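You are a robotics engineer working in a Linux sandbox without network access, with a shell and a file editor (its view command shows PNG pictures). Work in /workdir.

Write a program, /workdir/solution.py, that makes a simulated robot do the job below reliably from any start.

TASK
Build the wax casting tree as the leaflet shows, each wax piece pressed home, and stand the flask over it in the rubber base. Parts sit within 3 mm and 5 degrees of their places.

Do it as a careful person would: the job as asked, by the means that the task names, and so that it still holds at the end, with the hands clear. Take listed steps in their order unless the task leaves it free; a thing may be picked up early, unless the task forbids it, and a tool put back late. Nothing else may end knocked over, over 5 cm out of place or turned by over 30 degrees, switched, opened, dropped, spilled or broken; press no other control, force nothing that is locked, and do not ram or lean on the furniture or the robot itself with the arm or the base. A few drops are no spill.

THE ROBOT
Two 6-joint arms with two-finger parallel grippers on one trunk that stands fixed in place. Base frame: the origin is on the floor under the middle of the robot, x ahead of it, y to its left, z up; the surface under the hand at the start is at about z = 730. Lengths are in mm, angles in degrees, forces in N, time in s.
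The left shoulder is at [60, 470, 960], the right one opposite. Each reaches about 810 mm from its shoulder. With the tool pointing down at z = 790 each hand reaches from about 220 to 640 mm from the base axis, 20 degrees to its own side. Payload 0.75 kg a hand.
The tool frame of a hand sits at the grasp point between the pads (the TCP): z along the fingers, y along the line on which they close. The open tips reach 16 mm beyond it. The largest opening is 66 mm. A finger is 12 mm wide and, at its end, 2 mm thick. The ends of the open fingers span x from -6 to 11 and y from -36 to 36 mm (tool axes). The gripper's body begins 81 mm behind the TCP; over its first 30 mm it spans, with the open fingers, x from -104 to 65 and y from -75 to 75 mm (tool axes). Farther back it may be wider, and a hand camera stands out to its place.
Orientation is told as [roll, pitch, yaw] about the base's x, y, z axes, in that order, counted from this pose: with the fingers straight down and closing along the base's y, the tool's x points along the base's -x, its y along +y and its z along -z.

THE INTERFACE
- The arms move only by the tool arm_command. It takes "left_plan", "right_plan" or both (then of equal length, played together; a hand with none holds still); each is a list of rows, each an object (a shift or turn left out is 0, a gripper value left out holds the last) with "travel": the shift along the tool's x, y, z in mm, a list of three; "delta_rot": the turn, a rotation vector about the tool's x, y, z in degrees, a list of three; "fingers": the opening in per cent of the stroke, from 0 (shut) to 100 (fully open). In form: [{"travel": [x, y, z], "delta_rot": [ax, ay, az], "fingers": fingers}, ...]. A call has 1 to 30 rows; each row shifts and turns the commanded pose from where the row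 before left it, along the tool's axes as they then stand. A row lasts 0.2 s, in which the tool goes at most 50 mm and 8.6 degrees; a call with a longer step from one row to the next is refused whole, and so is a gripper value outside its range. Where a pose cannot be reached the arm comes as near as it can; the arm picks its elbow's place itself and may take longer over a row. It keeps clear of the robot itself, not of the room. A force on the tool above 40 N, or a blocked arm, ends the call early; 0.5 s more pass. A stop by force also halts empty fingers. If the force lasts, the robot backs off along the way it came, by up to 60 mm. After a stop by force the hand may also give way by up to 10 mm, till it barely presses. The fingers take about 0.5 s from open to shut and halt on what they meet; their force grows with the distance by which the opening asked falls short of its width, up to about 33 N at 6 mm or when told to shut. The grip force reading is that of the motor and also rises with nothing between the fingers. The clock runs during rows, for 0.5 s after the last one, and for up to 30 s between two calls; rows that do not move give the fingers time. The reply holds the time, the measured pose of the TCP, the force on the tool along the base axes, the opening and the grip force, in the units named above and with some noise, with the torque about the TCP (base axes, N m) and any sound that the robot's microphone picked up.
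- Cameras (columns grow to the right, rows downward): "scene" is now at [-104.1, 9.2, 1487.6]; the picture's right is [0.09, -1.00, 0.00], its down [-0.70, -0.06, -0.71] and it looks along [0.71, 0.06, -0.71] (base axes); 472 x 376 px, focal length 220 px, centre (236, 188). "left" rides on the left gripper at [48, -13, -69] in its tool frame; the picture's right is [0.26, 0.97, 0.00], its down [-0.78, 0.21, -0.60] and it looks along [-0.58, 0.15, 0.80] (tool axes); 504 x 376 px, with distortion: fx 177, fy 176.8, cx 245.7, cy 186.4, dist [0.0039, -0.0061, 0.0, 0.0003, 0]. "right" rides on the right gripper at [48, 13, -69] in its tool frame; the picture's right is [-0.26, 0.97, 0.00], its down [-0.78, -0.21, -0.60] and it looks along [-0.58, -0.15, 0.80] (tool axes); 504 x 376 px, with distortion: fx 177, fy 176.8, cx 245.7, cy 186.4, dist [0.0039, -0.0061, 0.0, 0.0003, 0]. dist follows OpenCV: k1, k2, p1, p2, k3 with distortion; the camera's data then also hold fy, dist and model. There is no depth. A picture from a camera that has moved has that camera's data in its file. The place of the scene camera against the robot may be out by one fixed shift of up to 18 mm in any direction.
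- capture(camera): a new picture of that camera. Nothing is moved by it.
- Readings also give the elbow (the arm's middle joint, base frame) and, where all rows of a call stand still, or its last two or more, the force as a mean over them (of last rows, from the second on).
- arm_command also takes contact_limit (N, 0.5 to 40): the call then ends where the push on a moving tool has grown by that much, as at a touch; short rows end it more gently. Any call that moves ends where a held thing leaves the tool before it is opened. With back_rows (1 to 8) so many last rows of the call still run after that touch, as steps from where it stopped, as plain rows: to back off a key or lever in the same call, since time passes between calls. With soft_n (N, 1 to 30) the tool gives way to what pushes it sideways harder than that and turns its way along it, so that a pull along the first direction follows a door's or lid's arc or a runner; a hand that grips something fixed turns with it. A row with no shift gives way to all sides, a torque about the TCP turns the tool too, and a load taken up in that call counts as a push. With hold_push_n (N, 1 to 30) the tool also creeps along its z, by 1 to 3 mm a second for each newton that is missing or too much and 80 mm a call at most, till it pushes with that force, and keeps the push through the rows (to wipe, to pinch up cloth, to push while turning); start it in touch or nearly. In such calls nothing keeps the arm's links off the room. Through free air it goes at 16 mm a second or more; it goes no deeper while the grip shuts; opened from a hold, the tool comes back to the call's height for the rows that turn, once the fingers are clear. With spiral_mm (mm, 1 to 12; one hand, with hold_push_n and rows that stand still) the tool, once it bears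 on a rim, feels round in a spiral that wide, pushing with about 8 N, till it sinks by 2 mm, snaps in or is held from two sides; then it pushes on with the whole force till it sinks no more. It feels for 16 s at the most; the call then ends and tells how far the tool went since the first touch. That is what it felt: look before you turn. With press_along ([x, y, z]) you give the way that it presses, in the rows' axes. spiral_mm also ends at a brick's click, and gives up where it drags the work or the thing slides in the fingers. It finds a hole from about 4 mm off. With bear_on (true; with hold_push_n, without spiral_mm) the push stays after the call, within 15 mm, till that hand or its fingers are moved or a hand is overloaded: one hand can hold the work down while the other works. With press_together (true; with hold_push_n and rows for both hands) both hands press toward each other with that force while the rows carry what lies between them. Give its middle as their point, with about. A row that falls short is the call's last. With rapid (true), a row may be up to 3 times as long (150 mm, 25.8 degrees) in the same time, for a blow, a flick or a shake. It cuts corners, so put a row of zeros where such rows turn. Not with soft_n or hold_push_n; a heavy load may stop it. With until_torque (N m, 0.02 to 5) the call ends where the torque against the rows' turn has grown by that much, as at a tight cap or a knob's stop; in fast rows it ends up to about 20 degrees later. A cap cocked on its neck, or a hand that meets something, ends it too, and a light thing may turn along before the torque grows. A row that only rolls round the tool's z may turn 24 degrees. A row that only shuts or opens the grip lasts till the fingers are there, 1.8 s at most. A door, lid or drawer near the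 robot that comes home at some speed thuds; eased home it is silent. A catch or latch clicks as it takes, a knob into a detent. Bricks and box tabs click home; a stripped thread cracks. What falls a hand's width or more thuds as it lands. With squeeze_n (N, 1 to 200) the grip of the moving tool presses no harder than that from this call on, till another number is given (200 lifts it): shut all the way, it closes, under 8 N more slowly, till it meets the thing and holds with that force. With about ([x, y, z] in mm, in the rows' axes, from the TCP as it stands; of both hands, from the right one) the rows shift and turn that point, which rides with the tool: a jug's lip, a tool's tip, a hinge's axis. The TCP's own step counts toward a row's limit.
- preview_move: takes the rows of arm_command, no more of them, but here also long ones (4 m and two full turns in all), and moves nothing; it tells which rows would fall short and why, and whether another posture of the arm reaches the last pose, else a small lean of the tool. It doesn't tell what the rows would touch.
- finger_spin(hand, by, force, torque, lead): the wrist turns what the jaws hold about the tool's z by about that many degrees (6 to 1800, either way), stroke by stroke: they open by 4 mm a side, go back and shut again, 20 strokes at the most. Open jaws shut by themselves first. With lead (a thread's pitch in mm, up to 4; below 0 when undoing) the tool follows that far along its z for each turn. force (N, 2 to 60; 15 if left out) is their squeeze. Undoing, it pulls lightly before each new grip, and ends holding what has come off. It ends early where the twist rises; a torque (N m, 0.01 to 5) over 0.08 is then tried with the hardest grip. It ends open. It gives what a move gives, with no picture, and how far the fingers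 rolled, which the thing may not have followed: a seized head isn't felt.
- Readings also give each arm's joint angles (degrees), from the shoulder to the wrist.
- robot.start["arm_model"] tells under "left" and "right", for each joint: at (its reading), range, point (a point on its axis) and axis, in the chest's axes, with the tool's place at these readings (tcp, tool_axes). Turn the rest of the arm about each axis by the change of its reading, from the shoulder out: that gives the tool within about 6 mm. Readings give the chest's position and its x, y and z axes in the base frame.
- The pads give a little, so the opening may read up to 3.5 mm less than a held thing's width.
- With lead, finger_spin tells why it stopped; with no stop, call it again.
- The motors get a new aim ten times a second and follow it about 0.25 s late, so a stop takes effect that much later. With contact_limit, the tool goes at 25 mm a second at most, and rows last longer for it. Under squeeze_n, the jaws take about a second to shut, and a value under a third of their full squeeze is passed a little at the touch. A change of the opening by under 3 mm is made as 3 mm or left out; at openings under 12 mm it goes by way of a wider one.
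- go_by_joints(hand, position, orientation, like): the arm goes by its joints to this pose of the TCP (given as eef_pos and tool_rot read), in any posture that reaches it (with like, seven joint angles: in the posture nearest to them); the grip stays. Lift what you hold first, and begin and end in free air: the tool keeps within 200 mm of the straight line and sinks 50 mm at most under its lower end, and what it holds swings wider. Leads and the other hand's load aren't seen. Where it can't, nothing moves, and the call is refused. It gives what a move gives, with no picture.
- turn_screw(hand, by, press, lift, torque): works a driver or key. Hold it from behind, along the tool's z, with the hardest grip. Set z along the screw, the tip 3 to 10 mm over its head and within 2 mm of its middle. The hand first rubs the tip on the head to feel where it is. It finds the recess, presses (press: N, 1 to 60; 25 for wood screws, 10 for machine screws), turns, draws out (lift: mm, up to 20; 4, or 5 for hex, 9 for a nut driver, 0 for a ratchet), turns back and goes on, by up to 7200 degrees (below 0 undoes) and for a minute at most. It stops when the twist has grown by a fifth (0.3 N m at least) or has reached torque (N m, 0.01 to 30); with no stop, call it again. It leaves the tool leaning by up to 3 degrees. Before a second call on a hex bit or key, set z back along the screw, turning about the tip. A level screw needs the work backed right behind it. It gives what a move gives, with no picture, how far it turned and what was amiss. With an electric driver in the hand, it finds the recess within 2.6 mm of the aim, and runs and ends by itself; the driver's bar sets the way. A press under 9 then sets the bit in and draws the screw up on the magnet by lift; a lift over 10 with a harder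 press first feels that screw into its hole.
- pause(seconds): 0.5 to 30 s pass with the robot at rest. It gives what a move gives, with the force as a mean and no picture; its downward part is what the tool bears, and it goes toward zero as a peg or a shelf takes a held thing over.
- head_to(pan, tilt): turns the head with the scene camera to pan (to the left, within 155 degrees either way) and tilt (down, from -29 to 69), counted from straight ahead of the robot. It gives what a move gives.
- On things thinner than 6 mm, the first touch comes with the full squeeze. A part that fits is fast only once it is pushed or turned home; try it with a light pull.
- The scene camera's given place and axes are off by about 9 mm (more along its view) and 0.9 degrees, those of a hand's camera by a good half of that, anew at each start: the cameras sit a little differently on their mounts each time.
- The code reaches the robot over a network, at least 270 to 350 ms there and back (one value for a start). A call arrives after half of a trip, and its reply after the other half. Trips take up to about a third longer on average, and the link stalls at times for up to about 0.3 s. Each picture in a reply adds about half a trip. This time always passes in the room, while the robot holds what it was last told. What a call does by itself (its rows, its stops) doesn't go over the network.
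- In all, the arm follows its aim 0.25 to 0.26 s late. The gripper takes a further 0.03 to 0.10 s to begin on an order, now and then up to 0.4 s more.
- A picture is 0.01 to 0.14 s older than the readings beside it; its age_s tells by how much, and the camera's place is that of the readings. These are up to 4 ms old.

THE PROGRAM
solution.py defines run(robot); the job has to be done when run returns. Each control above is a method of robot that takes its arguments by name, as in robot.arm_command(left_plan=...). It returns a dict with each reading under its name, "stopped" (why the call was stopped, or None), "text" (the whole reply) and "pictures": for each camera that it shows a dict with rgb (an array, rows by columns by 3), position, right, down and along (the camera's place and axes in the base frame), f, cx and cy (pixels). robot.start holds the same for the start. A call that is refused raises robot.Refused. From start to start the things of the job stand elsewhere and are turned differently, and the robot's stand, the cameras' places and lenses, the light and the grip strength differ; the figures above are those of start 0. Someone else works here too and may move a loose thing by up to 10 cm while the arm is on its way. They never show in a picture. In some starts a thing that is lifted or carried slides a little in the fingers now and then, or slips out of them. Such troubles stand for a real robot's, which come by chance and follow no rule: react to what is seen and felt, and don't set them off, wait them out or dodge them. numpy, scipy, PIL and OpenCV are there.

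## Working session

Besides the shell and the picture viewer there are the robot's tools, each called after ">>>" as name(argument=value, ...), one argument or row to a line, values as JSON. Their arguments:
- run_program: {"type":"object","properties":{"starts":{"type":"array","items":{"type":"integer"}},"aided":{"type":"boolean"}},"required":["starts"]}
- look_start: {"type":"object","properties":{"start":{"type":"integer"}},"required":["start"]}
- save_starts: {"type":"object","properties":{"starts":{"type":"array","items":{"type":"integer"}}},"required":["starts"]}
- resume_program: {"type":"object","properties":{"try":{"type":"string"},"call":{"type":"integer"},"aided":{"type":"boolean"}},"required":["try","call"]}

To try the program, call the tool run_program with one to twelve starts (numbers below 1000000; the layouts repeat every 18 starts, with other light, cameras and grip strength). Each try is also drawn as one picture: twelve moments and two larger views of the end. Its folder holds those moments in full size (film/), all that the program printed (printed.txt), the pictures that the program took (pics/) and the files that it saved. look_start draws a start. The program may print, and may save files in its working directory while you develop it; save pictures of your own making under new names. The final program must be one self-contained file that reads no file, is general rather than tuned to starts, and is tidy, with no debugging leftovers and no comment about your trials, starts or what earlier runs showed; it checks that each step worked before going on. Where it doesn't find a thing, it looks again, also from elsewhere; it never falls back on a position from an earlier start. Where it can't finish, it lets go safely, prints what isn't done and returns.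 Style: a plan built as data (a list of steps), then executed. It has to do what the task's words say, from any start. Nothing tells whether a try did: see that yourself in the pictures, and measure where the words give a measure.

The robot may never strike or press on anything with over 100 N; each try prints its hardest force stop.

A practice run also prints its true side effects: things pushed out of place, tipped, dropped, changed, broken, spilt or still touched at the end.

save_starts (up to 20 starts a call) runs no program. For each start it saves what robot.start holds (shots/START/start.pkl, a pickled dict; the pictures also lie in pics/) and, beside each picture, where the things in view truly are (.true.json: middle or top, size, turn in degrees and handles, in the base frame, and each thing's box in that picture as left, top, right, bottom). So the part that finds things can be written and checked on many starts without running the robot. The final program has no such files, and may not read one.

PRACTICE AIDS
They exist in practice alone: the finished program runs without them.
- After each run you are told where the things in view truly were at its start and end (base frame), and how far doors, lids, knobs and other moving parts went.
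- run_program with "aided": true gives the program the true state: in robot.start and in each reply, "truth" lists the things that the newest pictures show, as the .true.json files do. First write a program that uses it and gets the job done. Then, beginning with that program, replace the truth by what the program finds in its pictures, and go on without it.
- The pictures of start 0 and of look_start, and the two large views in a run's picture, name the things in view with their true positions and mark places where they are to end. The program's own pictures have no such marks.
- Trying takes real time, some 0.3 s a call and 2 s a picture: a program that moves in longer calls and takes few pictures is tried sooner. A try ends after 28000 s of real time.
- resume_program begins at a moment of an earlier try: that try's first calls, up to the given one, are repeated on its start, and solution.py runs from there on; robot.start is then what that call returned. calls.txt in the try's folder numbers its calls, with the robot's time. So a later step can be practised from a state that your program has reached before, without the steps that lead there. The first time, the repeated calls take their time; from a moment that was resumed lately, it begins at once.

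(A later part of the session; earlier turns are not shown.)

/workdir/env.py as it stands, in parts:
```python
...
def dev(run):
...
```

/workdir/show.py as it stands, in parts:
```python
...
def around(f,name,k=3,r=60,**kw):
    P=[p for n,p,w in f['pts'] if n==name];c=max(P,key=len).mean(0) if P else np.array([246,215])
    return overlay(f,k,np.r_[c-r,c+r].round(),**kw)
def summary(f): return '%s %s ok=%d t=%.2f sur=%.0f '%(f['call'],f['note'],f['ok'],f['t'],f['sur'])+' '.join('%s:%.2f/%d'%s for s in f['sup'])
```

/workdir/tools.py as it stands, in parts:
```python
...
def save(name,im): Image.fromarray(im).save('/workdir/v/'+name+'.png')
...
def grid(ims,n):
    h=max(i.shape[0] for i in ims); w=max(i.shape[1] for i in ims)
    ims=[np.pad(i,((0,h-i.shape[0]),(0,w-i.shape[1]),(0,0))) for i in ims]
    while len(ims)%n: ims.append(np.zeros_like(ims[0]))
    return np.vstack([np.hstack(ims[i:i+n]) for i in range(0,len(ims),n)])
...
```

```bash
cd /workdir; cat src/c_belief.py src/d_vision.py src/f_world.py src/h_search.py
```

```text
# -------------------------------------------------------------------------------------- belief

class Belief:
    """The covariance of all that is uncertain. Each node owns some entries of the error state."""

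    def __init__(self):
        self.nodes, self.P = [], np.zeros((0, 0))

    def add(self, node, sigma):
        self.nodes.append(node)
        self.P = block_diag(self.P, np.diag(sigma ** 2))
        return slice(len(self.P) - len(sigma), len(self.P))

    def root(self):
        values, vectors = np.linalg.eigh(self.P)
        return vectors * np.sqrt(np.maximum(values, 0))

    def correct(self, x, P):
        for node in self.nodes:
            node.absorb(x[node.slot])
        self.P = (P + P.T) / 2

    def measure(self, H, error, sigma):
        gain = self.P @ H.T @ np.linalg.inv(H @ self.P @ H.T + np.diag(sigma ** 2))
        self.correct(gain @ error, self.P - gain @ H @ self.P)


class Frame:
    """A pose on a parent frame; with sigma it is uncertain and part of the belief."""

    def __init__(self, belief, parent, T, sigma=None):
        self.belief, self.parent, self.T = belief, parent, T
        self.slot = None if sigma is None else belief.add(self, sigma)

    def absorb(self, x):
        self.T = self.T @ twist(x)

    def world(self, x=None):
        T = self.T if x is None or self.slot is None else self.T @ twist(x[self.slot])
        return self.parent.world(x) @ T if self.parent else T

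    @property
    def position(self):
        return self.world()[:3, 3]

    def jacobian(self):
        """The twist of this frame, in the world's axes, for each entry of the error state."""
        J = self.parent.jacobian() if self.parent else np.zeros((6, len(self.belief.P)))
        if self.slot is not None:
            J[:, self.slot] += adjoint(self.world())
        return J

    def doubt(self, other):
        """The standard deviations of this frame's pose against another frame."""
        J = adjoint(inverse(self.world())) @ (self.jacobian() - other.jacobian())
        return np.sqrt(np.diag(J @ self.belief.P @ J.T))

    def loosen(self, sigma, at=np.eye(4)):
        """Allows for an unknown movement, told in the axes of the local pose `at`."""
        A = adjoint(at) * sigma
        self.belief.P[self.slot, self.slot] += A @ A.T

    def reset(self, parent, T, sigma, at=np.eye(4)):
        self.parent, self.T = parent, T
        self.belief.P[self.slot, :] = self.belief.P[:, self.slot] = 0
        self.loosen(sigma, at)

    def attach(self, parent):
        """Hands the frame over to another parent without moving it."""
        T, F = self.world(), np.eye(len(self.belief.P))
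        F[self.slot] = adjoint(inverse(T)) @ (self.jacobian() - parent.jacobian())
        self.belief.P = F @ self.belief.P @ F.T
        self.parent, self.T = parent, inverse(parent.world()) @ T

    def pin(self, T, sigma, at=np.eye(4)):
        """Takes the pose on the parent to be T, as firmly as sigma says in the axes of `at`."""
        H = np.zeros((6, len(self.belief.P)))
        H[:, self.slot] = adjoint(inverse(at))
        self.belief.measure(H, untwist(inverse(self.T @ at) @ T @ at), sigma)


class Body(Frame):
    """A solid at a frame.

    support: the share of its outline found in the last picture, of which `least` is needed to accept it.
    footing: the same for its peg alone.
    """

    def __init__(self, belief, name, shape, parent, T, sigma=None):
        super().__init__(belief, parent, T, sigma)
        self.name, self.shape = name, shape
        self.support = self.footing = self.samples = self.misses = 0
        self.placed, self.least = False, {"flask": 0.3, "board": 0.5}.get(name, 0.4)

    @property
    def middle(self):
        return carry(self.world(), self.shape.middle)


# -------------------------------------------------------------------------------------- vision

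HEAD_HEIGHT = 1350.0


def first_hits(bodies, poses, eye, rays):
    """Distance, material and normal of the first surface along each ray."""
    distance, material, normal = np.full(len(rays), 1e9), np.full(len(rays), ROOM), np.zeros_like(rays)
    for body, T in zip(bodies, poses):
        offset, radius = carry(T, body.shape.middle) - eye, body.shape.radius
        near = np.flatnonzero(offset @ offset - (rays @ offset) ** 2 < radius ** 2)
        if len(near):
            far, stuff, facing = body.shape.cast(carry(inverse(T), eye), rays[near] @ T[:3, :3])
            closer = far < distance[near]
            i = near[closer]
            distance[i], material[i], normal[i] = far[closer], stuff[closer], facing[closer] @ T[:3, :3].T
    return distance, material, normal


class Outline:
    """The visible edge points of one body, in its own frame, with the change of look across each."""

    def __init__(self, body, points, normals, contrast):
        self.body, self.points, self.normals, self.contrast = body, points, normals, contrast


class View:
    """A picture, taken by a camera whose pose is a frame of the belief."""

    def __init__(self, picture, camera):
        self.camera, self.rgb = camera, picture["rgb"]
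        self.focal = np.array([picture["f"], picture.get("fy", picture["f"])])
        self.centre = np.array([picture["cx"], picture["cy"]])
        self.distortion = np.array(picture.get("dist", np.zeros(5)), float)
        self.size = np.array(self.rgb.shape[1::-1])
        self.colour = cv2.GaussianBlur(self.rgb.astype(np.float32), (0, 0), 0.6)
        r, g, b = np.log(self.colour + 8).transpose(2, 0, 1)
        self.looks = {0: np.dstack([r - g, g - b, (r + g) * 0.175])}
        self.noise = max(1.5, np.median(np.linalg.norm(self.colour[:, 2:] - self.colour[:, :-2], axis=2)) / 2)

    def pixels(self, points):
        """Projects points given in the camera's frame."""
        x, y = np.moveaxis(points[..., :2] / np.maximum(points[..., 2:], 1e-3), -1, 0)
        k1, k2, p1, p2, k3 = self.distortion
        r = np.minimum(x * x + y * y, 4)
        g = 1 + r * (k1 + r * (k2 + r * k3))
        bent = [x * g + 2 * p1 * x * y + p2 * (r + 2 * x * x), y * g + 2 * p2 * x * y + p1 * (r + 2 * y * y)]
        return np.stack(bent, -1) * self.focal + self.centre

    def project(self, points):
        return self.pixels(carry(inverse(self.camera.world()), points))

    def rays(self, pixels):
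        plain = (np.reshape(pixels, (-1, 1, 2)) - self.centre) / self.focal
        plain = cv2.undistortPoints(plain, np.eye(3), self.distortion)[:, 0]
        return unit(np.c_[plain, np.ones(len(plain))]) @ self.camera.world()[:3, :3].T

    def inside(self, pixels, margin=4):
        return ((pixels >= margin) & (pixels < self.size - margin)).all(-1)

    def look(self, blur):
        if blur not in self.looks:
            self.looks[blur] = cv2.GaussianBlur(self.looks[0], (0, 0), blur)
        return self.looks[blur]

    @staticmethod
    def at(image, pixels):
        """The image's values at an array of pixels of any shape."""
        count, depth = pixels.size // 2, image.shape[2:]
        rows = np.zeros((count // 500 + 1, 500, 2), np.float32)
        rows.reshape(-1, 2)[:count] = pixels.reshape(-1, 2)
        values = cv2.remap(image, rows, None, cv2.INTER_LINEAR, borderMode=cv2.BORDER_REPLICATE)
        return values.reshape(-1, *depth)[:count].reshape(*pixels.shape[:-1], *depth)

    def outlines(self, wanted, scene, x=None):
        camera = self.camera.world(x)
        eye, poses, found = camera[:3, 3], [body.world(x) for body in scene], []
        for body in wanted:
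            T = body.world(x)
            step = 1.5 if body.shape.radius < 50 else 3.5
            points, normals, inner = body.shape.outline(carry(inverse(T), eye), step / self.focal[0])
            seen = carry(inverse(camera) @ T, points)
            keep = (seen[:, 2] > 15) & self.inside(self.pixels(seen))
            found.append((points[keep], normals[keep], inner[keep], T))
        sight = np.vstack([carry(T, points) - eye for points, _, _, T in found])
        side = np.vstack([normals @ T[:3, :3].T for _, normals, _, T in found]) / self.focal[0]
        inner = np.concatenate([item[2] for item in found])
        far, rays = np.linalg.norm(sight, axis=1), unit(sight)
        hits = first_hits(scene, poses, eye, unit(np.vstack([rays, rays - side, rays + 1.5 * side])))
        distance, material, normal = (a.reshape(3, len(rays), *a.shape[1:]) for a in hits)
        crease = np.isin(inner, (WOOD, BOARD, RUBBER)) & ((normal[1] * normal[2]).sum(1) < 0.5)
        visible = (distance[0] > far - 0.3) & (material[1] == inner) & ((material[2] != inner) | crease)
        visible &= (distance[2] > far * 0.95 - 3) & (material[2] != ROBOT) & ~np.isin(inner, (ROBOT, SHADE))
        visible &= (inner != BOARD) | (eye[2] > HEAD_HEIGHT)  # close up, its edge is mixed up with shadows
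        visible &= (inner != HOLE) | ((normal[1] * rays).sum(1) < -0.45)
        contrast = LOOKS[inner] - LOOKS[material[2]]
        contrast[np.linalg.norm(contrast, axis=1) < 0.22] = 0
        cuts = np.cumsum([len(item[0]) for item in found])[:-1]
        return [Outline(body, points[ok], normals[ok], change[ok]) for body, (points, normals, _, _), ok, change
                in zip(wanted, found, np.split(visible, cuts), np.split(contrast, cuts)) if ok.sum() >= 8]

    def linearize(self, outline, T):
        """Pixels, outward directions and pixel shifts per twist of an outline at pose T in the camera."""
        seen = carry(T, outline.points)
        pixels = self.pixels(seen)
        slopes = np.stack([self.pixels(seen + 0.01 * axis) - pixels for axis in T[:3, :3].T], -1) / 0.01
        along = np.cross(outline.normals, unit(seen) @ T[:3, :3])
        across = unit(np.einsum("nij,nj->ni", slopes, along))[:, ::-1] * [1, -1]
        across *= np.sign(np.einsum("ni,nij,nj->n", across, slopes, outline.normals))[:, None]
        return pixels, across, np.concatenate([slopes, np.cross(outline.points[:, None], slopes)], -1)

    def agreement(self, pixels, across, contrast, blur):
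        """How well the picture changes across edge points as their materials lead one to expect."""
        image, step = self.look(blur), across * max(1.3, 1.2 * blur)
        change = self.at(image, pixels - step) - self.at(image, pixels + step)
        return (change * contrast).sum(-1) / np.maximum((contrast ** 2).sum(-1), 0.05) ** 0.75

    def edges(self, pixels, across, contrast, reach):
        """The distance from each point to the nearest fitting edge, and that edge's worth."""
        steps = np.arange(-np.ceil(reach) - 1, np.ceil(reach) + 1.1, 0.5)
        line, along = pixels[:, None] + across[:, None] * steps[:, None], across[:, None, ::-1] * [0.7, -0.7]
        profile = sum(self.at(self.colour, line + k * along) for k in (-1, 0, 1)) / 3
        slope = np.linalg.norm(profile[:, 2:] - profile[:, :-2], axis=2)
        before, peak, after = slope[:, :-2], slope[:, 1:-1], slope[:, 2:]
        fitting = np.clip(self.agreement(line[:, 2:-2], across[:, None], contrast[:, None], 0) / 0.2, 0, 1)
        fitting[~contrast.any(1)] = 0.5
        worth = fitting * np.clip(peak / self.noise / 3 - 0.2, 0, 1) * (peak >= before) * (peak > after)
        rank = worth * np.sqrt(peak) * np.exp(-0.5 * (steps[2:-2] / reach) ** 2)
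        best = np.arange(len(pixels)), rank.argmax(1)
        bend = np.minimum(before - 2 * peak + after, -1e-6)[best]
        return steps[2:-2][best[1]] + np.clip(0.25 * (before - after)[best] / bend, -0.5, 0.5), worth[best]

    def scan(self, frame, bodies, scene, poses):
        """How well the picture shows the bodies, for each of several poses of the frame they stand on."""
        outlines = self.outlines(bodies, scene)
        if not outlines:
            return np.zeros(len(poses))
        local = [inverse(frame.world()) @ outline.body.world() for outline in outlines]
        points = np.vstack([carry(T, outline.points) for outline, T in zip(outlines, local)])
        normals = np.vstack([outline.normals @ T[:3, :3].T for outline, T in zip(outlines, local)])
        contrast, scores = np.vstack([outline.contrast for outline in outlines]), []
        points, normals, contrast = points[::2], normals[::2], contrast[::2]
        for batch in np.array_split(poses, len(poses) // 1000 + 1):
            pixels, beside = (self.project(p @ batch[:, :3, :3].transpose(0, 2, 1) + batch[:, None, :3, 3])
                              for p in (points, points + normals))
            fitting = self.agreement(pixels, unit(beside - pixels), contrast, 1)
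            scores.append((np.clip(fitting * 2.5, -0.3, 1) * self.inside(pixels, 0)).mean(1))
        return np.concatenate(scores)

    def search(self, outlines, gains, rng):
        """A coarse search among the likely states for the one that puts the outlines on edges."""
        rows = []
        for outline, gain in zip(outlines, gains):
            pixels, across, shifts = self.linearize(outline, inverse(self.camera.world()) @ outline.body.world())
            usable = np.flatnonzero(outline.contrast.any(1))
            pick = usable[::1 + len(usable) // int(4 * np.sqrt(len(usable)) + 1)]
            rows.append((pixels[pick], across[pick], outline.contrast[pick], shifts[pick] @ gain))
        pixels, across, contrast, shifts = map(np.concatenate, zip(*rows))
        if len(pixels) < 8:
            return np.zeros(shifts.shape[2])
        flat = shifts.reshape(-1, shifts.shape[2])
        power, axes = np.linalg.eigh(flat.T @ flat / len(pixels))
        size, axes = np.sqrt(power[power > 0.1]), axes[:, power > 0.1]
        if size.max(initial=0) < 1:
            return np.zeros(shifts.shape[2])
        shifts = (flat @ axes).T.astype(np.float32)
        states = rng.standard_normal((1500, len(size))) * 1.3
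        for blur in [b for b in (6, 4, 4, 3, 2, 2) if b < size.max()] + [1, 1, 0, 0]:
            states[0] = 0
            moved = pixels + (states @ shifts).reshape(len(states), -1, 2)
            score = (np.clip(self.agreement(moved, across, contrast, blur) * 2.5, -0.3, 1) * self.inside(moved, 0))
            best = states[np.argsort((states ** 2).sum(1) - score.mean(1) * 150)[:25]]
            jitter = rng.standard_normal((500, len(size))) * np.minimum(0.6, max(blur, 0.7) * 0.6 / size)
            states = np.vstack([best[:1], best, best[rng.integers(25, size=500)] + jitter * rng.random((500, 1))])
        return axes @ best[0]

    def fit(self, wanted, scene, rng, needed=()):
        """Updates the belief from this picture; nothing changes unless the needed bodies are found."""
        belief = self.camera.belief
        count = len(belief.P)
        for body in wanted:
            body.support = body.samples = 0
        outlines = self.outlines(wanted, scene)
        if not outlines:
            return not needed
        root, own = belief.root(), self.camera.jacobian()
        gains = {body: adjoint(inverse(body.world())) @ (body.jacobian() - own) @ root for body in wanted}
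        state = self.search(outlines, [gains[o.body] for o in outlines], rng)
< truncated lines 288-360 >
...e(4), spread(1, 1))] for name in LOOSE}
        self.red, self.green, self.flask = (self.stock[name][0] for name in LOOSE)
        self.things, self.fixtures, self.sounds = [], [self.body("platform", None, np.eye(4))], []
        self.head = self.builder = None

    def body(self, name, parent, T, sigma=None):
        return Body(self.belief, name, SHAPES[name], parent, T, sigma)

    def ask(self, control, **arguments):
        """Calls the robot and takes in the readings and sounds of its reply."""
        try:
            reply = getattr(self.robot, control)(**arguments)
        except self.robot.Refused as reason:
            raise Trouble(f"{control} was refused: {reason}") from None
        if reply.get("heard"):
            self.sounds.append(reply["heard"])
        for arm in self.arms:
            if arm.name + "_eef_pos" in reply:
                arm.read(reply)
        return reply

    def other(self, arm):
        return self.right if arm is self.left else self.left

    def scene(self, eye=None):
        parts = [part for arm in self.arms for part in arm.parts if arm is not eye or part not in arm.links]
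        return self.things + self.fixtures + parts

    def fit(self, view, eye=None, needed=()):
        """Fits all known things to a picture, and counts how often a thing was missed in its place."""
        found = view.fit(self.things, self.scene(eye), self.rng, needed)
        tree = max([self.base] + [tier for tier in (self.red, self.green) if tier.placed], key=lambda body: body.samples)
        if tree.samples > 60 and tree.support < 0.35:
            found |= self.refit(view, eye, self.base, KNOCK, [tree, *needed])
        for body in self.things:
            if found and body.samples > 60 and not 0.15 < body.support < 0.3:
                body.misses = body.misses + 1 if body.support < 0.2 else 0
        return found

    def refit(self, view, eye, node, sigma, needed):
        """Fits a picture again with more doubt about one node; the doubt stays only if that helps."""
        before = self.belief.P.copy()
        self.belief.P[node.slot, node.slot] += np.diag(sigma ** 2)
        found = view.fit(self.things, self.scene(eye), self.rng, needed)
        if not found:
            self.belief.P = before
        return found
# -------------------------------------------------------------------------------------- search

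BOARD_HEIGHT = 739.0
WORK_AREA = np.array([[-235, -390], [170, 325]])
# The pictures from which the arms' errors are first learnt: hand, place on the board, direction of the camera.
FIRST_LOOKS = [("left", (-20, 150, 50), (-1, 0.3, 1.8)), ("left", (-20, 80, 50), (0, 1, 1.5)),
               ("right", (-30, -60, 50), (-1, -0.6, 1.8)), ("right", (-50, -20, 50), (0, -1, 1.2))]


class Snapshot:
    """A picture tied to the board, with all that was known to be in it; used to find a lost thing."""

    def __init__(self, world, view, lost):
        self.view, self.camera = view, inverse(world.board.world()) @ view.camera.world()
        self.eye = self.camera[:3, 3]
        self.scene = [body for body in world.scene() if body is not lost and body.name != "link"]
        self.poses = [inverse(world.board.world()) @ body.world() for body in self.scene]
        bare = box(range(-170, 140, 15), range(-320, 330, 15), [0])
        pixels = self.pixels(bare)
        bare = pixels[view.inside(pixels) & (self.hits(bare)[1] == BOARD)]
        self.tint = np.median(view.at(view.look(0), bare), axis=0) if len(bare) else np.zeros(3)

    def pixels(self, points):
        return self.view.pixels(carry(inverse(self.camera), points))

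    def hits(self, points):
        return first_hits(self.scene, self.poses, self.eye, unit(points - self.eye))

    def stain(self, points, material):
        """How surely the picture has the colour of a wax at each point, from 0 to 1."""
        pixels, colour = self.pixels(points), LOOKS[material, :2]
        change = (self.view.at(self.view.look(0), pixels) - self.tint)[:, :2]
        return np.clip((change @ colour / (colour @ colour) - 0.3) / 0.3, 0, 1) * self.view.inside(pixels, 1)

    def spot_wax(self, shape, rejected):
        """Where the largest unexplained patch of a wax part's colour lies."""
        xs, ys = [np.arange(low, high, 2.5) for low, high in WORK_AREA.T]
        points = box(xs, ys, [0.4 * shape.radius])
        stain = self.stain(points, shape.material[0])
        marked = np.flatnonzero(stain)
        stain[marked] *= np.isin(self.hits(points[marked])[1], (TABLE, BOARD, WOOD, RUBBER, STEEL))
        for body, T in zip(self.scene, self.poses):
            if body.shape.material[0] == shape.material[0]:
                aside = np.cross(unit(points[marked] - self.eye), carry(T, body.shape.middle) - self.eye)
                stain[marked] *= np.linalg.norm(aside, axis=1) > body.shape.radius
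        for place in rejected:
            stain *= np.linalg.norm(points - place, axis=1) > 30
        density = cv2.GaussianBlur(stain.reshape(len(xs), len(ys)), (0, 0), shape.radius / 6).ravel()
        return points[density.argmax()] if density.max() > 0.04 else None

    def spot_flask(self, area, rejected):
        """The pose within an area at which the flask's holes and its dark mouth best match the picture."""
        holes = np.array([hole for hole in FLASK_HOLES if abs(wrap(hole[0])) < 40], float)
        places = box(*[np.arange(low, high, 3.0) for low, high in area.T], [0])
        places[(places[:, 0] < -200) | (places[:, 1] < -350), 2] = -9
        for place in rejected:
            places = places[np.linalg.norm((places - place)[:, :2], axis=1) > 15]
        facing = np.arctan2(*(self.eye - places).T[1::-1]) / DEG
        light, scores, yaws = self.view.look(0)[..., 2].copy(), [], np.arange(-15, 15, 5)
        rings = np.array([np.c_[circle(radius, 12)[1:], np.full(12, FLASK_HEIGHT)] for radius in (52, 34)])
        around, mouth = self.view.at(light, self.pixels(places[:, None] + rings[:, None]))
        darkness = np.clip(around - mouth, -0.05, 0.12).mean(1)
        for yaw in yaws:
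            angles = (facing[:, None] + yaw + holes[:, 0] + np.reshape([0, -15, 15], (3, 1, 1))) * DEG
            wall = np.stack([np.cos(angles), np.sin(angles), 0 * angles], -1) * FLASK_RADIUS + holes[:, 1:] * EZ
            pixels = self.pixels(places[:, None] + wall)
            hole, left, right = self.view.at(light, pixels)
            depth = np.minimum(left, right) - hole - np.abs(left - right) / 2
            scores.append((np.clip(depth, -0.03, 0.08) * self.view.inside(pixels).all(0)).mean(1) + 0.3 * darkness)
        i, j = np.unravel_index(np.argmax(scores), np.shape(scores))
        return shift(*places[j]) @ spin(facing[j] + yaws[i]) if scores[i][j] > 0.025 else None

    def spot(self, body, rejected):
        """Roughly where the middle of a lost thing is, on the board; None if it is not to be seen."""
        if body.name != "flask":
            return self.spot_wax(body.shape, rejected)
        T = self.spot_flask(WORK_AREA, rejected)
        return None if T is None else carry(T, body.shape.middle)


def match_silhouettes(snapshots, shape, middle, rng):
    """The pose near a place at which a wax part best covers its colour in all the snapshots."""
    cell, cells = shape.radius / 13, 48
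    filling = shape.filling(0.75 * cell)
    centroid, screens = filling.mean(0), []
    for shot in snapshots:
        along = unit(middle - shot.eye)
        across = unit(np.cross(along, EZ))
        axes, far = np.array([across, np.cross(along, across), along]), np.linalg.norm(middle - shot.eye)
        points = middle + box(*[(np.arange(cells) + 0.5 - cells / 2) * cell] * 2, [0]) @ axes
        distance, material, _ = shot.hits(points)
        free = (distance > far - 15) & (material != shape.material[0]) & shot.view.inside(shot.pixels(points))
        screens.append((axes, far, ((shot.stain(points, shape.material[0]) - 0.4) * free).astype(np.float32)))

    def cover(turns, shifts):
        total = 0
        for axes, far, worth in screens:
            seen = ((axes @ turns.as_matrix()) @ (filling - centroid).T + (shifts @ axes.T)[..., None]).astype(np.float32)
            i, j = np.clip(seen[:, :2] * (far / cell) / (far + seen[:, 2:]) + cells / 2, 0, cells - 1).astype(int).swapaxes(0, 1)
            covered = np.zeros((len(shifts), cells * cells), np.float32)
            np.put_along_axis(covered, i * cells + j, 1, axis=1)
            total = total + covered @ worth
        return total

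    grid = box(*[(np.arange(cells) + 0.5 - cells / 2) * cell] * 2)
    centres = [np.maximum(worth, 1e-6) @ grid[:, :2] / np.maximum(worth, 1e-6).sum() for _, _, worth in screens]
    offset = np.linalg.lstsq(np.vstack([axes[:2] for axes, _, _ in screens]), np.concatenate(centres), rcond=0.1)[0]
    tilts = np.r_[np.zeros(200), rng.uniform(0, 60, 1000), np.arccos(rng.uniform(-1, 0.5, 1800)) / DEG]
    turns = Rotation.from_euler("ZYZ", np.c_[rng.uniform(0, 360, 3000), tilts, rng.uniform(0, 360, 3000)], degrees=True)
    shifts = np.tile(offset, (len(tilts), 1))
    scores = cover(turns, shifts)
    best = np.concatenate([group[np.argsort(-scores[group])[:12]] for group in np.split(np.arange(3000), [200, 1200])])
    for keep, size in zip((36, 24, 12, 8, 4, 3, 2, 1), (1, 0.8, 0.6, 0.5, 0.4, 0.3, 0.2, 0.2)):
        pick = np.repeat(best, 700 // len(best)).reshape(len(best), -1)
        jitter = rng.standard_normal((*pick.shape, 6)) * spread(1.3 * cell, 8) * size
        jitter[:, 0] = 0
        jitter = jitter.reshape(-1, 6)
        turns, shifts = Rotation.from_rotvec(jitter[:, 3:]) * turns[pick.ravel()], shifts[pick.ravel()] + jitter[:, :3]
        scores = cover(turns, shifts)
        best = scores.reshape(pick.shape).argmax(1) + np.arange(len(pick)) * pick.shape[1]
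        best = best[np.argsort(-scores[best])[:keep]]
    return pose(turns[best[0]].as_matrix(), middle + shifts[best[0]]) @ shift(*-centroid)


def overview(world):
    """A picture of the scene camera with both arms out of its way."""
    clear_hands(world)
    return View(world.ask("capture", camera="scene")["pictures"]["scene"], world.head)


def behold(world, arm, place, radius, distance, direction):
    """Fits a picture of a place on the board, taken as nearly as may be from a given direction."""
    points = carry(world.board.world(), place + radius * np.array([EX, -EX, EY, -EY]) + 0.5 * radius * EZ)
    wanted = points.mean(0) + distance * unit(direction)
    cost = lambda eyes: np.linalg.norm(eyes - wanted, axis=1) / distance
    if not watch(world, arm, points, (0.7 * distance, 1.6 * distance), cost, safe_height(world)):
        return None
    view = arm.view()
    world.fit(view, arm)
    if world.board.samples > 100 and world.board.support < 0.25:
        world.refit(view, arm, arm.joints, 0.7 * JOINT_ERRORS, [world.board])
    return view


def nearest_free_arm(world, place):
    point = carry(world.board.world(), place)
    return min((arm for arm in world.arms if not arm.held), key=lambda arm: np.linalg.norm(arm.kinematics.shoulder - point))


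def safe_height(world):
    """How low a searching hand may go: above all things whose place is unknown."""
    return world.board.position[2] + (GREEN_TOP + 2 if world.flask in world.things else FLASK_HEIGHT)


def inspect(world, body, place):
    """Looks closely at a place and enters the lost thing if it is there."""
    arm, radius, shots = nearest_free_arm(world, place), body.shape.radius, []
    toward = arm.kinematics.shoulder - carry(world.board.world(), place)
    for side in (0,) if body is world.flask else (-50, 50):
        direction = carry(spin(side), unit(toward * [1, 1, 0])) + EZ
        view = behold(world, arm, place, min(radius, 40), 70 + 2 * radius, direction)
        if view:
            shots.append(Snapshot(world, view, body))
    if not shots:
        return False
    if body is world.flask:
        T, sigma = shots[-1].spot_flask(place[:2] + [[-25], [25]], []), spread((3, 3, 2), (0.7, 0.7, 4))
    else:
        T, sigma = match_silhouettes(shots, body.shape, place, world.rng), spread(2, 4)
    if T is None:
        return False
    body.reset(world.board, T, np.zeros(6))
    for _ in range(2):
        body.loosen(sigma, shift(*body.shape.middle))
        shots[-1].view.fit([body], world.scene(arm) + [body], world.rng, [body])
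    if body.support < body.least + 0.04 or carry(body.T, body.shape.corners)[:, 2].min() < -14:
        return False
    world.things.append(body)
    body.misses = 0
    return True


def lookouts(world, body):
    """Snapshots in which to seek a lost thing: from the head, then from the hands over each quarter."""
    view = overview(world)
    world.fit(view)
    yield Snapshot(world, view, body)
    quarters = box((-110, 50), (-260, -80, 80, 240), [50])
    for place in quarters[np.argsort(cdist(quarters, [body.T[:3, 3]])[:, 0])]:
        arm = nearest_free_arm(world, place)
        view = behold(world, arm, place, 30, 230, carry(spin(world.rng.uniform(120, 240)), [1, 0, 2]))
        if view:
            yield Snapshot(world, view, body)


def find(world, body):
    """Seeks a loose thing from scratch."""
    clear_hands(world)
    world.things = [thing for thing in world.things if thing is not body]
    for _ in range(2):
        rejected = []
        for shot in lookouts(world, body):
            place = shot.spot(body, rejected)
            if place is not None:
                if inspect(world, body, place):
                    return
                rejected.append(place)
    raise Trouble(f"the {body.name} is nowhere to be seen")


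def find_board(world):
    """Finds the board with the base and the racked pieces, then checks it with both hand cameras."""
    kit = [world.board, world.base] + [piece for name in RACKS for piece in world.stock[name]]
    furniture = [world.body(name, world.board, np.eye(4)) for name in ("table", "leaflet")]
    poses = np.array([shift(x, y, BOARD_HEIGHT) @ spin(yaw)
                      for x, y, yaw in box(range(340, 680, 7), range(-300, 240, 7), (-8, -4, 0, 4, 8))])
    for pan, tilt in ((0, 52), (-12, 46), (12, 58)):
        world.ask("head_to", pan=pan, tilt=tilt)
        picture = world.ask("capture", camera="scene")["pictures"]["scene"]
        world.head = Frame(world.belief, None, picture_pose(picture), spread((10, 10, 16), 0.8))
        view = overview(world)
        world.board.T = poses[len(poses) // 2]
        best = poses[view.scan(world.board, kit, kit + furniture, poses).argmax()]
        world.board.reset(None, best, spread((25, 25, 4), (0.1, 0.1, 2)))
        if view.fit(kit, kit + furniture, world.rng, [world.board]):
            break
    else:
        raise Trouble("the board is nowhere to be seen")
    world.things, world.fixtures = kit, world.fixtures + furniture
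    for side, place, direction in FIRST_LOOKS:
        behold(world, getattr(world, side), np.array(place), 30, 260, np.array(direction))
```

```bash
cd /workdir; sed -n 112,136p runs/035_start56/trace.txt | cut -c1-220; cat show.py env.py t97.py; cat src/b_models.py
```

```text
[242 606s]   study 11 sup 0.78/290 f1.00 at [-2.3  0.3 32.7  1.   0.3  0.2] sd [0.15 0.12 0.12] slip [ 0.3  0.  -0.2 -0.5  0.7  0.2]
[245 611s]   study 11 sup 0.78/298 f1.00 at [-0.3  1.6 15.4  0.4 -0.1  0. ] sd [0.13 0.11 0.1 ] slip [ 0.2 -0.  -0.1 -0.5  0.6  0.3]
[248 617s]   lower True (0.1 -1.1|13.3|4) (-0.6 -0.5|10.5|3) (0.1 -0.1|7.9|4)
[250 625s]   enter None 4~: (-1.8 -1.0|4.0|1) 4~: (0.4 -0.1|0.6|10) []
[253 627s]   study 11 sup 0.83/288 f1.00 at [-0.3 -0.2  0.9  0.8 -0.3  0.6] sd [0.14 0.12 0.1 ] slip [ 0.2  0.1 -0.1  0.   1.4  1.2]
[256 634s]   push 8: (0.3 -0.2|0.4|4) 12: (0.7 -0.2|-0.1|16) 16: (0.5 -0.1|-1.0|18) ['snap']
[260 641s]   confirm green sup 0.80/357 moved [-0.   0.1 -0.3  0.4  0.2  0.2]
[260 641s]  released green at [ 0.  -0.  -0.3  0.4  0.2 -0.2] sup 0.80/357 base [-0.4 -0.2 -0.1  0.   0.2  2.6]
[260 641s] STASH
[260 641s] === step 6 press the leaves into the green cups cpu 87
[260 641s] PICK left leaf at [-20.1 290.1   5.1] tilt 42 askew 0 to [-17.7 -17.7  31.5]    cpu 87
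[264 658s]   TROUBLE the leaf is not where it was
[264 658s]   confirm leaf sup 0.23/128 moved [0. 0. 0. 0. 0. 0.]
[273 699s]  inspect leaf [ -8. 292.   9.] True [ -20.4  289.6    6.3    4.6   -0.3 -179.2] world [392.2 260.7 767.3] sup 0.72/108
[273 699s] PICK left leaf at [-20.4 289.6   6.3] tilt 42 askew 0 to [-17.7 -17.7  31.5]    cpu 93
[276 713s]   TROUBLE the leaf is not where it was
[276 713s]   confirm leaf sup 0.04/120 moved [0. 0. 0. 0. 0. 0.]
[283 742s]  inspect leaf [ -5. 292.   9.] True [-20.9 289.8   7.3  -3.8  -0.5 179.3] world [392.1 260.7 768.2] sup 0.63/108
[283 742s] PICK left leaf at [-20.9 289.8   7.3] tilt 42 askew 0 to [-17.7 -17.7  31.5]    cpu 98
[286 755s]   TROUBLE the leaf is not where it was
[286 755s]   confirm leaf sup 0.02/129 moved [0. 0. 0. 0. 0. 0.]
[293 785s]  inspect leaf [ -8. 292.   9.] True [ -18.7  290.7    4.4    5.5    3.2 -176.1] world [393.8 260.9 765.3] sup 0.50/89
[293 785s] PICK left leaf at [-18.7 290.7   4.4] tilt 42 askew 0 to [-17.7 -17.7  31.5]    cpu 104
[296 797s]   TROUBLE the leaf is not where it was
[296 797s]   confirm leaf sup 0.03/114 moved [0. 0. 0. 0. 0. 0.]
from env import *
def overlay(f,k=1,box=None,names=None,flip=True,gamma=.8):
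    im=(255*(f['rgb']/255)**gamma).astype(np.uint8);im=cv2.resize(im,None,fx=k,fy=k,interpolation=cv2.INTER_CUBIC)
    for n,P,w in f['pts']:
        if names is not None and n not in names: continue
        for p,x in zip(P,w): cv2.circle(im,tuple(np.round(((p+.5)*k-.5)*8).astype(int).tolist()),4 if k<2 else 6,(0,255,255) if x>.4 else (255,0,255),-1,cv2.LINE_AA,3)
    if box is not None:
        im=np.pad(im,((600,600),(600,600),(0,0)));b=(np.array(box)*k+600).astype(int);im=im[b[1]:b[3],b[0]:b[2]]
    im=rot(im) if flip and f['rgb'].shape[1]>480 else np.ascontiguousarray(im)
    cv2.putText(im,'%s %s %s'%(f['call'],f['note'],'' if f['ok'] else 'FAIL'),(4,14),0,.45,(255,255,255))
    return im
def around(f,name,k=3,r=60,**kw):
    P=[p for n,p,w in f['pts'] if n==name];c=max(P,key=len).mean(0) if P else np.array([246,215])
    return overlay(f,k,np.r_[c-r,c+r].round(),**kw)
def summary(f): return '%s %s ok=%d t=%.2f sur=%.0f '%(f['call'],f['note'],f['ok'],f['t'],f['sur'])+' '.join('%s:%.2f/%d'%s for s in f['sup'])
import glob,pickle,sys,time
exec(''.join(open(f).read() for f in sorted(glob.glob('/workdir/src/*.py'))))
from tools import up,save,grid,plot,rot,rd
np.set_printoptions(suppress=True,precision=2,linewidth=160)
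def dev(run):
    path=(glob.glob(f'/workdir/runs/{run}/dev.pkl') or glob.glob(f'/workdir/runs/{run}*/dev.pkl'))[0];Z={};C={}
    class U(pickle.Unpickler):
        def persistent_load(s,i):
            if i not in C:
                if i//60 not in Z: Z[i//60]=np.load(path[:-7]+'rgb_%d.npz'%(i//60))
                C[i]=Z[i//60]['arr_%d'%(i%60)]
            return C[i]
    return U(open(path,'rb')).load()
def toolpose(r,h): return pose(Rotation.from_euler('xyz',r[h+'_tool_rot'],degrees=True).as_matrix()@TOOL_DOWN,r[h+'_eef_pos'])
def series(D,h):
    S=D['log'][0][2];K=Kinematics(S['arm_model'][h],np.array(S['chest position']));C=toolpose(S,h);out=[]
    for i,(n,k,r) in enumerate(D['log']):
        if n!='arm_command' or h+'_plan' not in k: continue
        for row in k[h+'_plan']: C=C@twist(np.r_[np.round(row.get('travel',[0]*3),1),np.radians(row.get('delta_rot',[0]*3))])
        raw=np.array(r[h+'_joint angles'])[JOINTS];q=K.polish(raw,toolpose(r,h));c=K.polish(K.solve(C)[0],C)
        T,P,A=K.chain(q);tau=np.cross(A,T[:3,3]-P)@r[h+'_force']/1000+A@r[h+'_torque']
        if r['stopped']: C=toolpose(r,h)
        out.append(dict(i=i,t=r['time_s'],raw=raw,q=q,c=c,tau=tau,F=np.array(r[h+'_force']),p=T[:3,3]))
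    return {k:np.array([o[k] for o in out]) for k in out[0]}
def series2(D,h):
    S=D['log'][0][2];K=Kinematics(S['arm_model'][h],np.array(S['chest position']));C=toolpose(S,h);out=[]
    for i,(n,k,r) in enumerate(D['log']):
        if h+'_eef_pos' not in r: continue
        for row in k.get(h+'_plan',[]): C=C@twist(np.r_[np.round(row.get('travel',[0]*3),1),np.radians(row.get('delta_rot',[0]*3))])
        raw=np.array(r[h+'_joint angles'])[JOINTS];q=K.polish(raw,toolpose(r,h));c=K.polish(K.solve(C)[0],C)
        T,P,A=K.chain(q);F=np.array(r.get(h+'_mean force',r[h+'_force']));M=np.array(r[h+'_torque']);Jv=np.cross(A,P[4]-P)/1000
        if r.get('stopped'): C=toolpose(r,h)
        out.append(dict(i=i,t=r['time_s'],raw=raw,q=q,c=c,tau=Jv@F+A@M,F=F,M=M,p=T[:3,3],Jv=Jv,A=A))
    return {k:np.array([o[k] for o in out]) for k in out[0]}
_x=open('/workdir/xk_old.py').read();exec(_x[_x.index('def _named'):_x.index('def spiral')])
class Rb: pass
SURV={1:2444,3:2019,4:2149,10:1827,17:2026}
def survey(s): return unstash(Rb(),'survey_%d'%SURV[s])
from env import *
import types
_x=open('/workdir/xk.py').read();exec(_x[_x.index('def _named'):_x.index('def hook')])
def getW(run,call): return unstash(Rb(),'/workdir/runs/%s/st_%d.pkl'%(run,call))[0]
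if __name__=='__main__':
  W=getW('034_start43',404);a=W.right;print(a.joints.errors,a.gap,a.q,a.camera.T[:3,3])
  R=Room(W,a,a.gap,alone=True)
  for q in ([53,55,75,-143,18,154],[53,54,76,-143,18,154],[52,52,77,-142,17,152],[50,49,80,-141,17,150],[48,46,83,-139,16,148],[45,42,86,-138,15,145],[43,39,88,-137,14,143],[42,38,90,-136,14,142]):
    q=np.array(q,float);print(q,R.at(q,50).round(1),R.at(q+[0,1.5,0,0,0,0],50).round(1),a.pose_at(q)[:3,3].round(0))
# -------------------------------------------------------------------------------------- models

ROOM, TABLE, BOARD, WOOD, YELLOW, RED, GREEN, RUBBER, STEEL, SHADE, HOLE, FINGER, ROBOT = range(13)
# How each material looks beside the board: log(R/G), log(G/B) and a share of log brightness.
LOOKS = np.array([[-0.15, -0.15, 0.2], [-0.05, 0.1, 0.25], [0, 0, 0], [0.15, 0.2, 0.1], [0.05, 0.7, 0.15],
                  [0.9, -0.15, -0.1], [-0.9, 0.25, 0.05], [-0.25, -0.25, -0.35], [-0.08, -0.08, -0.15],
                  [-0.08, -0.08, -0.45], [0, 0, -0.7], [-0.25, -0.25, -0.35], [-0.25, -0.25, -0.35]])

PEG = 9.0
BOSS_TOP, BASE_FLOOR, BASE_RIM, RACK_TOP = 22.0, 8.0, 20.0, 14.0
RED_TOP, RED_CUP_TOP, GREEN_TOP, GREEN_CUP_TOP = 45.5, 29.2, 53.5, 40.5
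RED_CUPS = [(27, 0), (0, 27), (-27, 0), (0, -27)]
GREEN_CUPS = [(17.7, 17.7), (-17.7, 17.7), (-17.7, -17.7), (17.7, -17.7)]
RACKS = {"ring": [(-110, y) for y in (290, 240, 190, 140)],
         "leaf": [(-20, y) for y in (290, 240, 190, 140)],
         "fan": [(70, 190)]}
LOOSE = ("red", "green", "flask")
PUCKS = [(-105, -135), (-105, -240)]
FLASK_RADIUS, FLASK_BORE, FLASK_HEIGHT, FLASK_WEIGHT = 44.3, 42.3, 140.0, 4.5
FLASK_HOLES = [(angle + 15 * (row % 2), 30 + 20 * row) for row in range(5) for angle in range(0, 360, 30)]


def round_hole(x, y, z):
    return post(x, y, z - 0.1, z + 0.05, 2.2, sides=12)


def square_hole(x, y, z):
    return box((x - 3.1, x + 3.1), (y - 3.1, y + 3.1), (z - 0.1, z + 0.05))


def tier(colour, trunk, hole, cups, cup_top):
    low = cup_top - 12.5
    return Shape((colour, [box((-2.7, 2.7), (-2.7, 2.7), (0, PEG)), *trunk]),
                 (colour, [post(x, y, low, cup_top, 5.1) for x, y in cups]),
                 (colour, [rod([0, 0, low - 4.7], [x, y, low + 0.5], 2.3, sides=8) for x, y in cups]),
                 (HOLE, [hole] + [round_hole(x, y, cup_top) for x, y in cups]))


def flat_piece(sections):
    stem = [post(0, 0, 0.1, PEG, 1.85, 2, sides=12), post(0, 0, PEG, 14, 3.55, 1.95, sides=12)]
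    return Shape((YELLOW, stem + loft(sections)))


def blade(taper, widths):
    """A leaf-like piece with a lens-shaped section, from its half widths at several heights."""
    lens = np.sign(circle(1, 12)[1:]) * np.abs(circle(1, 12)[1:]) ** 0.8
    return flat_piece([np.c_[lens * [2 + taper * (width - 7), width], np.full(12, z)] for z, width in widths])


def band():
    section = [(side * share, radius) for side in (-1, 1) for share, radius in ((0.7, 9.3), (1, 10.1), (0.65, 10.9))]
    return flat_piece([np.array([[x * (3.07 + 0.66 * z), radius * y, 24.9 + radius * z] for x, radius in section])
                       for y, z in circle(1, 20)])


def finger(side, grow=0.0):
    """One finger in the tool's frame, with the jaws shut."""
    sections = [(16 + grow, -1.2, 7.9, 1.1), (-20, -13.6, 15.4, 17.1), (-38, -19.6, 19.2, 24.4),
                (-48, -23, 28.1, 25.4), (-54, -25, 27.8, 26), (-60, -23.5, 23.2, 27.9), (-81, -17, 17, 26)]
    parts = loft([box((far - grow, near + grow), side * np.array([1.55 - 0.09 * z - grow, back + grow]), (z,))
                  for z, far, near, back in sections])
    return Shape((ROBOT if grow else FINGER, parts[:2]), (ROBOT, parts[2:]))


SHAPES = {
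    "board": Shape((BOARD, [box((-180, 140), (-330, 330), (-9, 0))]),
                   (WOOD, [box((x - 11, x + 11), (120, 310), (0, RACK_TOP)) for (x, _), *_ in RACKS.values()]),
                   (WOOD, tube(52.6, 59.9, 0, 6) + [post(x, y, 0, RACK_TOP, 14) for x, y in PUCKS]),
                   (HOLE, [round_hole(x, y, RACK_TOP) for holes in RACKS.values() for x, y in holes]),
                   (HOLE, [square_hole(x, y, RACK_TOP) for x, y in PUCKS])),
    "base": Shape((RUBBER, tube(45, 52, 0, BASE_RIM) + [post(0, 0, 0, BASE_FLOOR, 48), post(0, 0, 0, BOSS_TOP, 12)]),
                  (HOLE, [square_hole(0, 0, BOSS_TOP)])),
    "red": tier(RED, [post(0, 0, PEG, RED_TOP, 5.9), post(0, 0, 34, RED_TOP, 6.8)],
                square_hole(0, 0, RED_TOP), RED_CUPS, RED_CUP_TOP),
    "green": tier(GREEN, [post(0, 0, PEG, GREEN_TOP, 5.9)], round_hole(0, 0, GREEN_TOP), GREEN_CUPS, GREEN_CUP_TOP),
    "ring": band(),
    "leaf": blade(0.09, [(13, 0.9), (16, 3.2), (20, 6.5), (25, 8.2), (30, 7.9), (35, 6.2), (39, 3.9), (43.4, 0.4)]),
    "fan": blade(0, [(13, 1.45), (18, 2.45), (24, 4.45), (30, 7.5), (35, 10.5), (38, 9.8), (40.9, 2.2)]),
    "flask": Shape((STEEL, tube(FLASK_BORE, FLASK_RADIUS, 0, FLASK_HEIGHT)),
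                   (SHADE, tube(FLASK_BORE - 0.1, FLASK_BORE + 0.1, 0, FLASK_HEIGHT - 0.1)),
                   (HOLE, [carry(spin(angle), rod([FLASK_RADIUS, 0, z], [FLASK_RADIUS + 0.15, 0, z], 4.7, sides=10))
                           for angle, z in FLASK_HOLES])),
    "table": Shape((TABLE, [box((-215, 330), (-370, 900), (-40, -9))])),
    "leaflet": Shape((ROOM, [np.vstack([box((150, 230), (-330, 330), (-9,)), box((200, 230), (-330, 330), (265,))])])),
    "platform": Shape((ROBOT, [box((-300, 203), (-630, 630), (755, 835)), box((-300, -60), (-90, 90), (835, 1550))])),
}
```

```bash
cd /workdir; export OMP_NUM_THREADS=1 OPENBLAS_NUM_THREADS=1; sed -n 186,240p src/d_vision.py; sed -n 1,32p src/f_world.py; cat > t100.py <<'E'
from show import *
D=dev('035_start56');F=[f for f in D['fits'] if 255<=f['call']<=380]
for f in F[:30]: print(summary(f))
S=[f for f in F if f['call'] in (264,276,286,306,366,368)]
save('a',grid([around(f,'leaf',3,70) for f in S],3))
E
python3 t100.py
```

```text
        root, own = belief.root(), self.camera.jacobian()
        gains = {body: adjoint(inverse(body.world())) @ (body.jacobian() - own) @ root for body in wanted}
        state = self.search(outlines, [gains[o.body] for o in outlines], rng)
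        slack = {body: np.zeros(7) for body in wanted}
        for round_, reach in enumerate((3.5, 3, 2.5, 2, 1.5, 1.5, 1.5)):
            x = root @ state
            if round_ in (0, 3):
                outlines = self.outlines(wanted, scene, x)
            camera, terms = inverse(self.camera.world(x)), []
            H, g = np.eye(count), -state
            for outline in outlines:
                body = outline.body
                term = self.evidence(outline, camera @ body.world(x), slack[body], reach)
                if round_ < 3 or body.support > 0.25:
                    terms.append((body, *term))
            for body, A, b, floor in terms:
                ease = A[:6] @ np.linalg.inv(A + np.linalg.inv(floor))
                H += gains[body].T @ (A[:6, :6] - ease @ A[:, :6]) @ gains[body]
                g = g + gains[body].T @ (b[:6] - ease @ b)
            step = np.linalg.solve(H, g)
            state = state + step
            for body, A, b, floor in terms:
                slack[body] = np.linalg.solve(A + np.linalg.inv(floor), b - A[:, :6] @ gains[body] @ step)
        if any(body.support < body.least for body in needed):
            return False
        belief.correct(root @ state, root @ np.linalg.solve(H, root.T))
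        return True

    def evidence(self, outline, T, slack, reach):
        """Normal equations for a body's twist and for a swelling of its outline, with their noise floor.

        The slimmer an outline is, the less it tells of movements along the line of sight.
        """
        body = outline.body
        pixels, across, shifts = self.linearize(outline, T)
        J = np.c_[np.einsum("ni,nij->nj", across, shifts), outline.contrast.any(1)]
        expected = J @ slack
        error, worth = self.edges(pixels + across * expected[:, None], across, outline.contrast, reach)
        weight = worth / (1 + (error / (0.6 * reach)) ** 2) ** 2
        usable, found = outline.contrast.any(1), worth * (np.abs(error) < 1)
        foot = found[usable & (outline.points[:, 2] < PEG + 5)]
        body.samples, body.support = usable.sum(), found[usable].sum() / max(usable.sum(), 1)
        body.footing = foot.mean() if len(foot) >= 10 and body.name in RACKS else 1
        weight *= min(1, np.sqrt(100 / len(weight))) / 0.6 ** 2
        centre = outline.points.mean(0)
        sight = carry(T, centre) @ T[:3, :3]
        depth = adjoint(shift(*centre)) @ block_diag(sight[:, None], skew(unit(sight)))
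        floor = np.diag(np.r_[spread(np.linalg.norm(sight) * 6e-4, 0.15 if body.shape.radius < 50 else 0.03), 0.2] ** 2)
        floor[:6, :6] += depth @ depth.T / (np.linalg.eigvalsh(np.cov(pixels.T))[0] + 4) ** 2
        return J.T @ (J * weight[:, None]), J.T @ (weight * (error + expected)), floor


# --------------------------------------------------------------------------------------- world

KNOCK = spread((4, 4, 3), (3, 3, 6))  # how far the base may be jolted in its ring


class Lost(Trouble):
    """A thing has to be sought anew."""

    def __init__(self, body, how="is not where it was"):
        super().__init__(f"the {body.name} {how}")
        self.body = body


class World:
    """The robot and what it knows of the things on the table."""

    def __init__(self, robot):
        self.robot, self.belief, self.rng = robot, Belief(), np.random.default_rng(0)
        self.left, self.right = self.arms = [Arm(self, name) for name in ("left", "right")]
        self.board = self.body("board", None, np.eye(4), spread(1, 1))
        self.base = self.body("base", self.board, np.eye(4), spread((0.6, 0.6, 0.1), (0.1, 0.1, 0.4)))
        self.stock = {name: [self.body(name, self.board, shift(x, y, RACK_TOP - PEG), spread(0.2, (0.5, 0.5, 0.3)))
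                             for x, y in holes] for name, holes in RACKS.items()}
        self.stock |= {name: [self.body(name, self.board, np.eye(4), spread(1, 1))] for name in LOOSE}
        self.red, self.green, self.flask = (self.stock[name][0] for name in LOOSE)
        self.things, self.fixtures, self.sounds = [], [self.body("platform", None, np.eye(4))], []
        self.head = self.builder = None

    def body(self, name, parent, T, sigma=None):
        return Body(self.belief, name, SHAPES[name], parent, T, sigma)

    def ask(self, control, **arguments):
260 confirm ok=1 t=0.36 sur=0 board:0.69/108 base:0.87/31 ring:0.78/77 ring:0.75/102 ring:0.87/42 ring:0.71/34 leaf:0.94/49 fan:0.44/48 green:0.80/357 red:0.79/127
264 confirm ok=0 t=0.50 sur=0 board:0.76/281 base:0.57/22 ring:0.77/51 ring:0.79/44 leaf:0.30/123 leaf:0.37/105 leaf:0.41/68 leaf:0.27/56 fan:0.44/57 flask:0.38/56 green:0.84/81 red:0.56/63
264 confirm ok=0 t=0.69 sur=0 board:0.77/283 base:0.62/22 ring:0.72/51 ring:0.80/43 leaf:0.23/128 leaf:0.71/96 leaf:0.65/69 leaf:0.17/59 fan:0.43/62 flask:0.36/61 green:0.81/82 red:0.58/61
268 confirm ok=1 t=0.30 sur=0 board:0.67/236 base:0.82/28 ring:0.59/19 ring:0.71/29 ring:0.54/19 leaf:0.09/25 leaf:0.20/27 leaf:0.14/29 fan:0.12/24 flask:0.31/50 green:0.64/41 red:0.46/24
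270 inspect ok=1 t=0.50 sur=0 board:0.69/275 base:0.90/27 ring:0.84/48 ring:0.80/40 leaf:0.94/85 leaf:0.79/50 leaf:0.53/42 fan:0.41/65 flask:0.55/96 green:0.85/70 red:0.59/39
273 inspect ok=1 t=0.16 sur=0 board:0.75/113 leaf:0.56/45 fan:0.67/64
273 inspect ok=1 t=0.09 sur=0 leaf:0.70/107
273 inspect ok=1 t=0.07 sur=0 leaf:0.72/108
276 confirm ok=0 t=0.52 sur=0 board:0.73/257 base:0.81/35 ring:0.62/48 ring:0.81/42 leaf:0.24/107 leaf:0.36/76 leaf:0.36/56 fan:0.49/55 flask:0.25/67 green:0.84/79 red:0.67/59 leaf:0.04/124
276 confirm ok=0 t=0.61 sur=0 board:0.73/252 base:0.88/27 ring:0.66/49 ring:0.80/41 leaf:0.28/95 leaf:0.39/76 leaf:0.32/62 fan:0.48/57 flask:0.26/71 green:0.83/77 red:0.71/59 leaf:0.04/120
278 confirm ok=1 t=0.36 sur=0 board:0.67/239 base:0.89/25 ring:0.58/19 ring:0.78/27 ring:0.52/19 leaf:0.13/26 leaf:0.12/27 leaf:0.14/29 fan:0.15/24 flask:0.34/65 green:0.61/40 red:0.45/24
280 inspect ok=1 t=0.36 sur=0 board:0.71/241 base:0.85/9 leaf:0.94/94 leaf:0.69/52 leaf:0.30/11 fan:0.55/54
283 inspect ok=1 t=0.10 sur=0 board:0.74/91
283 inspect ok=1 t=0.10 sur=0 leaf:0.64/111
283 inspect ok=1 t=0.08 sur=0 leaf:0.63/108
286 confirm ok=0 t=0.51 sur=0 board:0.74/279 base:0.52/25 ring:0.73/44 ring:1.00/11 ring:0.74/49 leaf:0.50/96 leaf:0.56/73 leaf:0.31/60 fan:0.53/57 flask:0.26/85 green:0.85/89 red:0.58/62 leaf:0.03/125
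286 confirm ok=0 t=0.68 sur=0 board:0.74/270 base:0.57/35 ring:0.82/43 ring:0.90/13 ring:0.74/49 leaf:0.63/95 leaf:0.62/71 leaf:0.27/62 fan:0.48/55 flask:0.31/82 green:0.86/87 red:0.57/62 leaf:0.02/129
288 confirm ok=1 t=0.25 sur=0 board:0.70/235 base:0.85/24 ring:0.60/23 ring:0.61/27 ring:0.44/18 leaf:0.08/24 leaf:0.16/27 leaf:0.14/29 fan:0.05/24 flask:0.27/49 green:0.62/39 red:0.48/23
290 inspect ok=1 t=0.32 sur=0 board:0.75/213 leaf:0.86/71 leaf:0.60/12 fan:0.70/24
293 inspect ok=1 t=0.20 sur=0 board:0.69/149 leaf:0.24/91 leaf:0.20/30 fan:0.62/64
293 inspect ok=1 t=0.11 sur=0 leaf:0.55/94
293 inspect ok=1 t=0.07 sur=0 leaf:0.50/89
296 confirm ok=0 t=0.48 sur=0 board:0.74/249 base:0.80/22 ring:0.71/46 ring:0.73/49 leaf:0.25/96 leaf:0.14/77 leaf:0.23/24 fan:0.57/57 flask:0.29/45 green:0.85/58 red:0.75/34 leaf:0.08/113
296 confirm ok=0 t=0.55 sur=0 board:0.73/249 base:0.73/21 ring:0.65/45 ring:0.74/48 leaf:0.21/94 leaf:0.18/77 leaf:0.28/24 fan:0.59/56 flask:0.26/47 green:0.86/59 red:0.80/34 leaf:0.03/114
298 confirm ok=1 t=0.42 sur=0 board:0.69/235 base:0.87/24 ring:0.63/23 ring:0.65/28 ring:0.46/18 leaf:0.15/23 leaf:0.20/27 leaf:0.14/29 fan:0.06/24 flask:0.28/54 green:0.65/39 red:0.45/23
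300 inspect ok=1 t=0.42 sur=0 board:0.78/283 base:0.94/36 leaf:0.76/69 leaf:0.43/39 leaf:0.08/27 fan:0.49/12
303 inspect ok=1 t=0.16 sur=0 board:0.72/149 leaf:0.33/91 leaf:0.25/36 fan:0.66/61
303 inspect ok=1 t=0.09 sur=0 leaf:0.61/103
303 inspect ok=1 t=0.07 sur=0 leaf:0.54/92
306 confirm ok=0 t=0.59 sur=0 board:0.73/253 base:0.91/26 ring:0.76/48 ring:0.82/56 leaf:0.56/94 leaf:0.40/79 leaf:0.41/30 fan:0.53/53 flask:0.28/58 green:0.72/66 red:0.71/38 leaf:0.21/120
```

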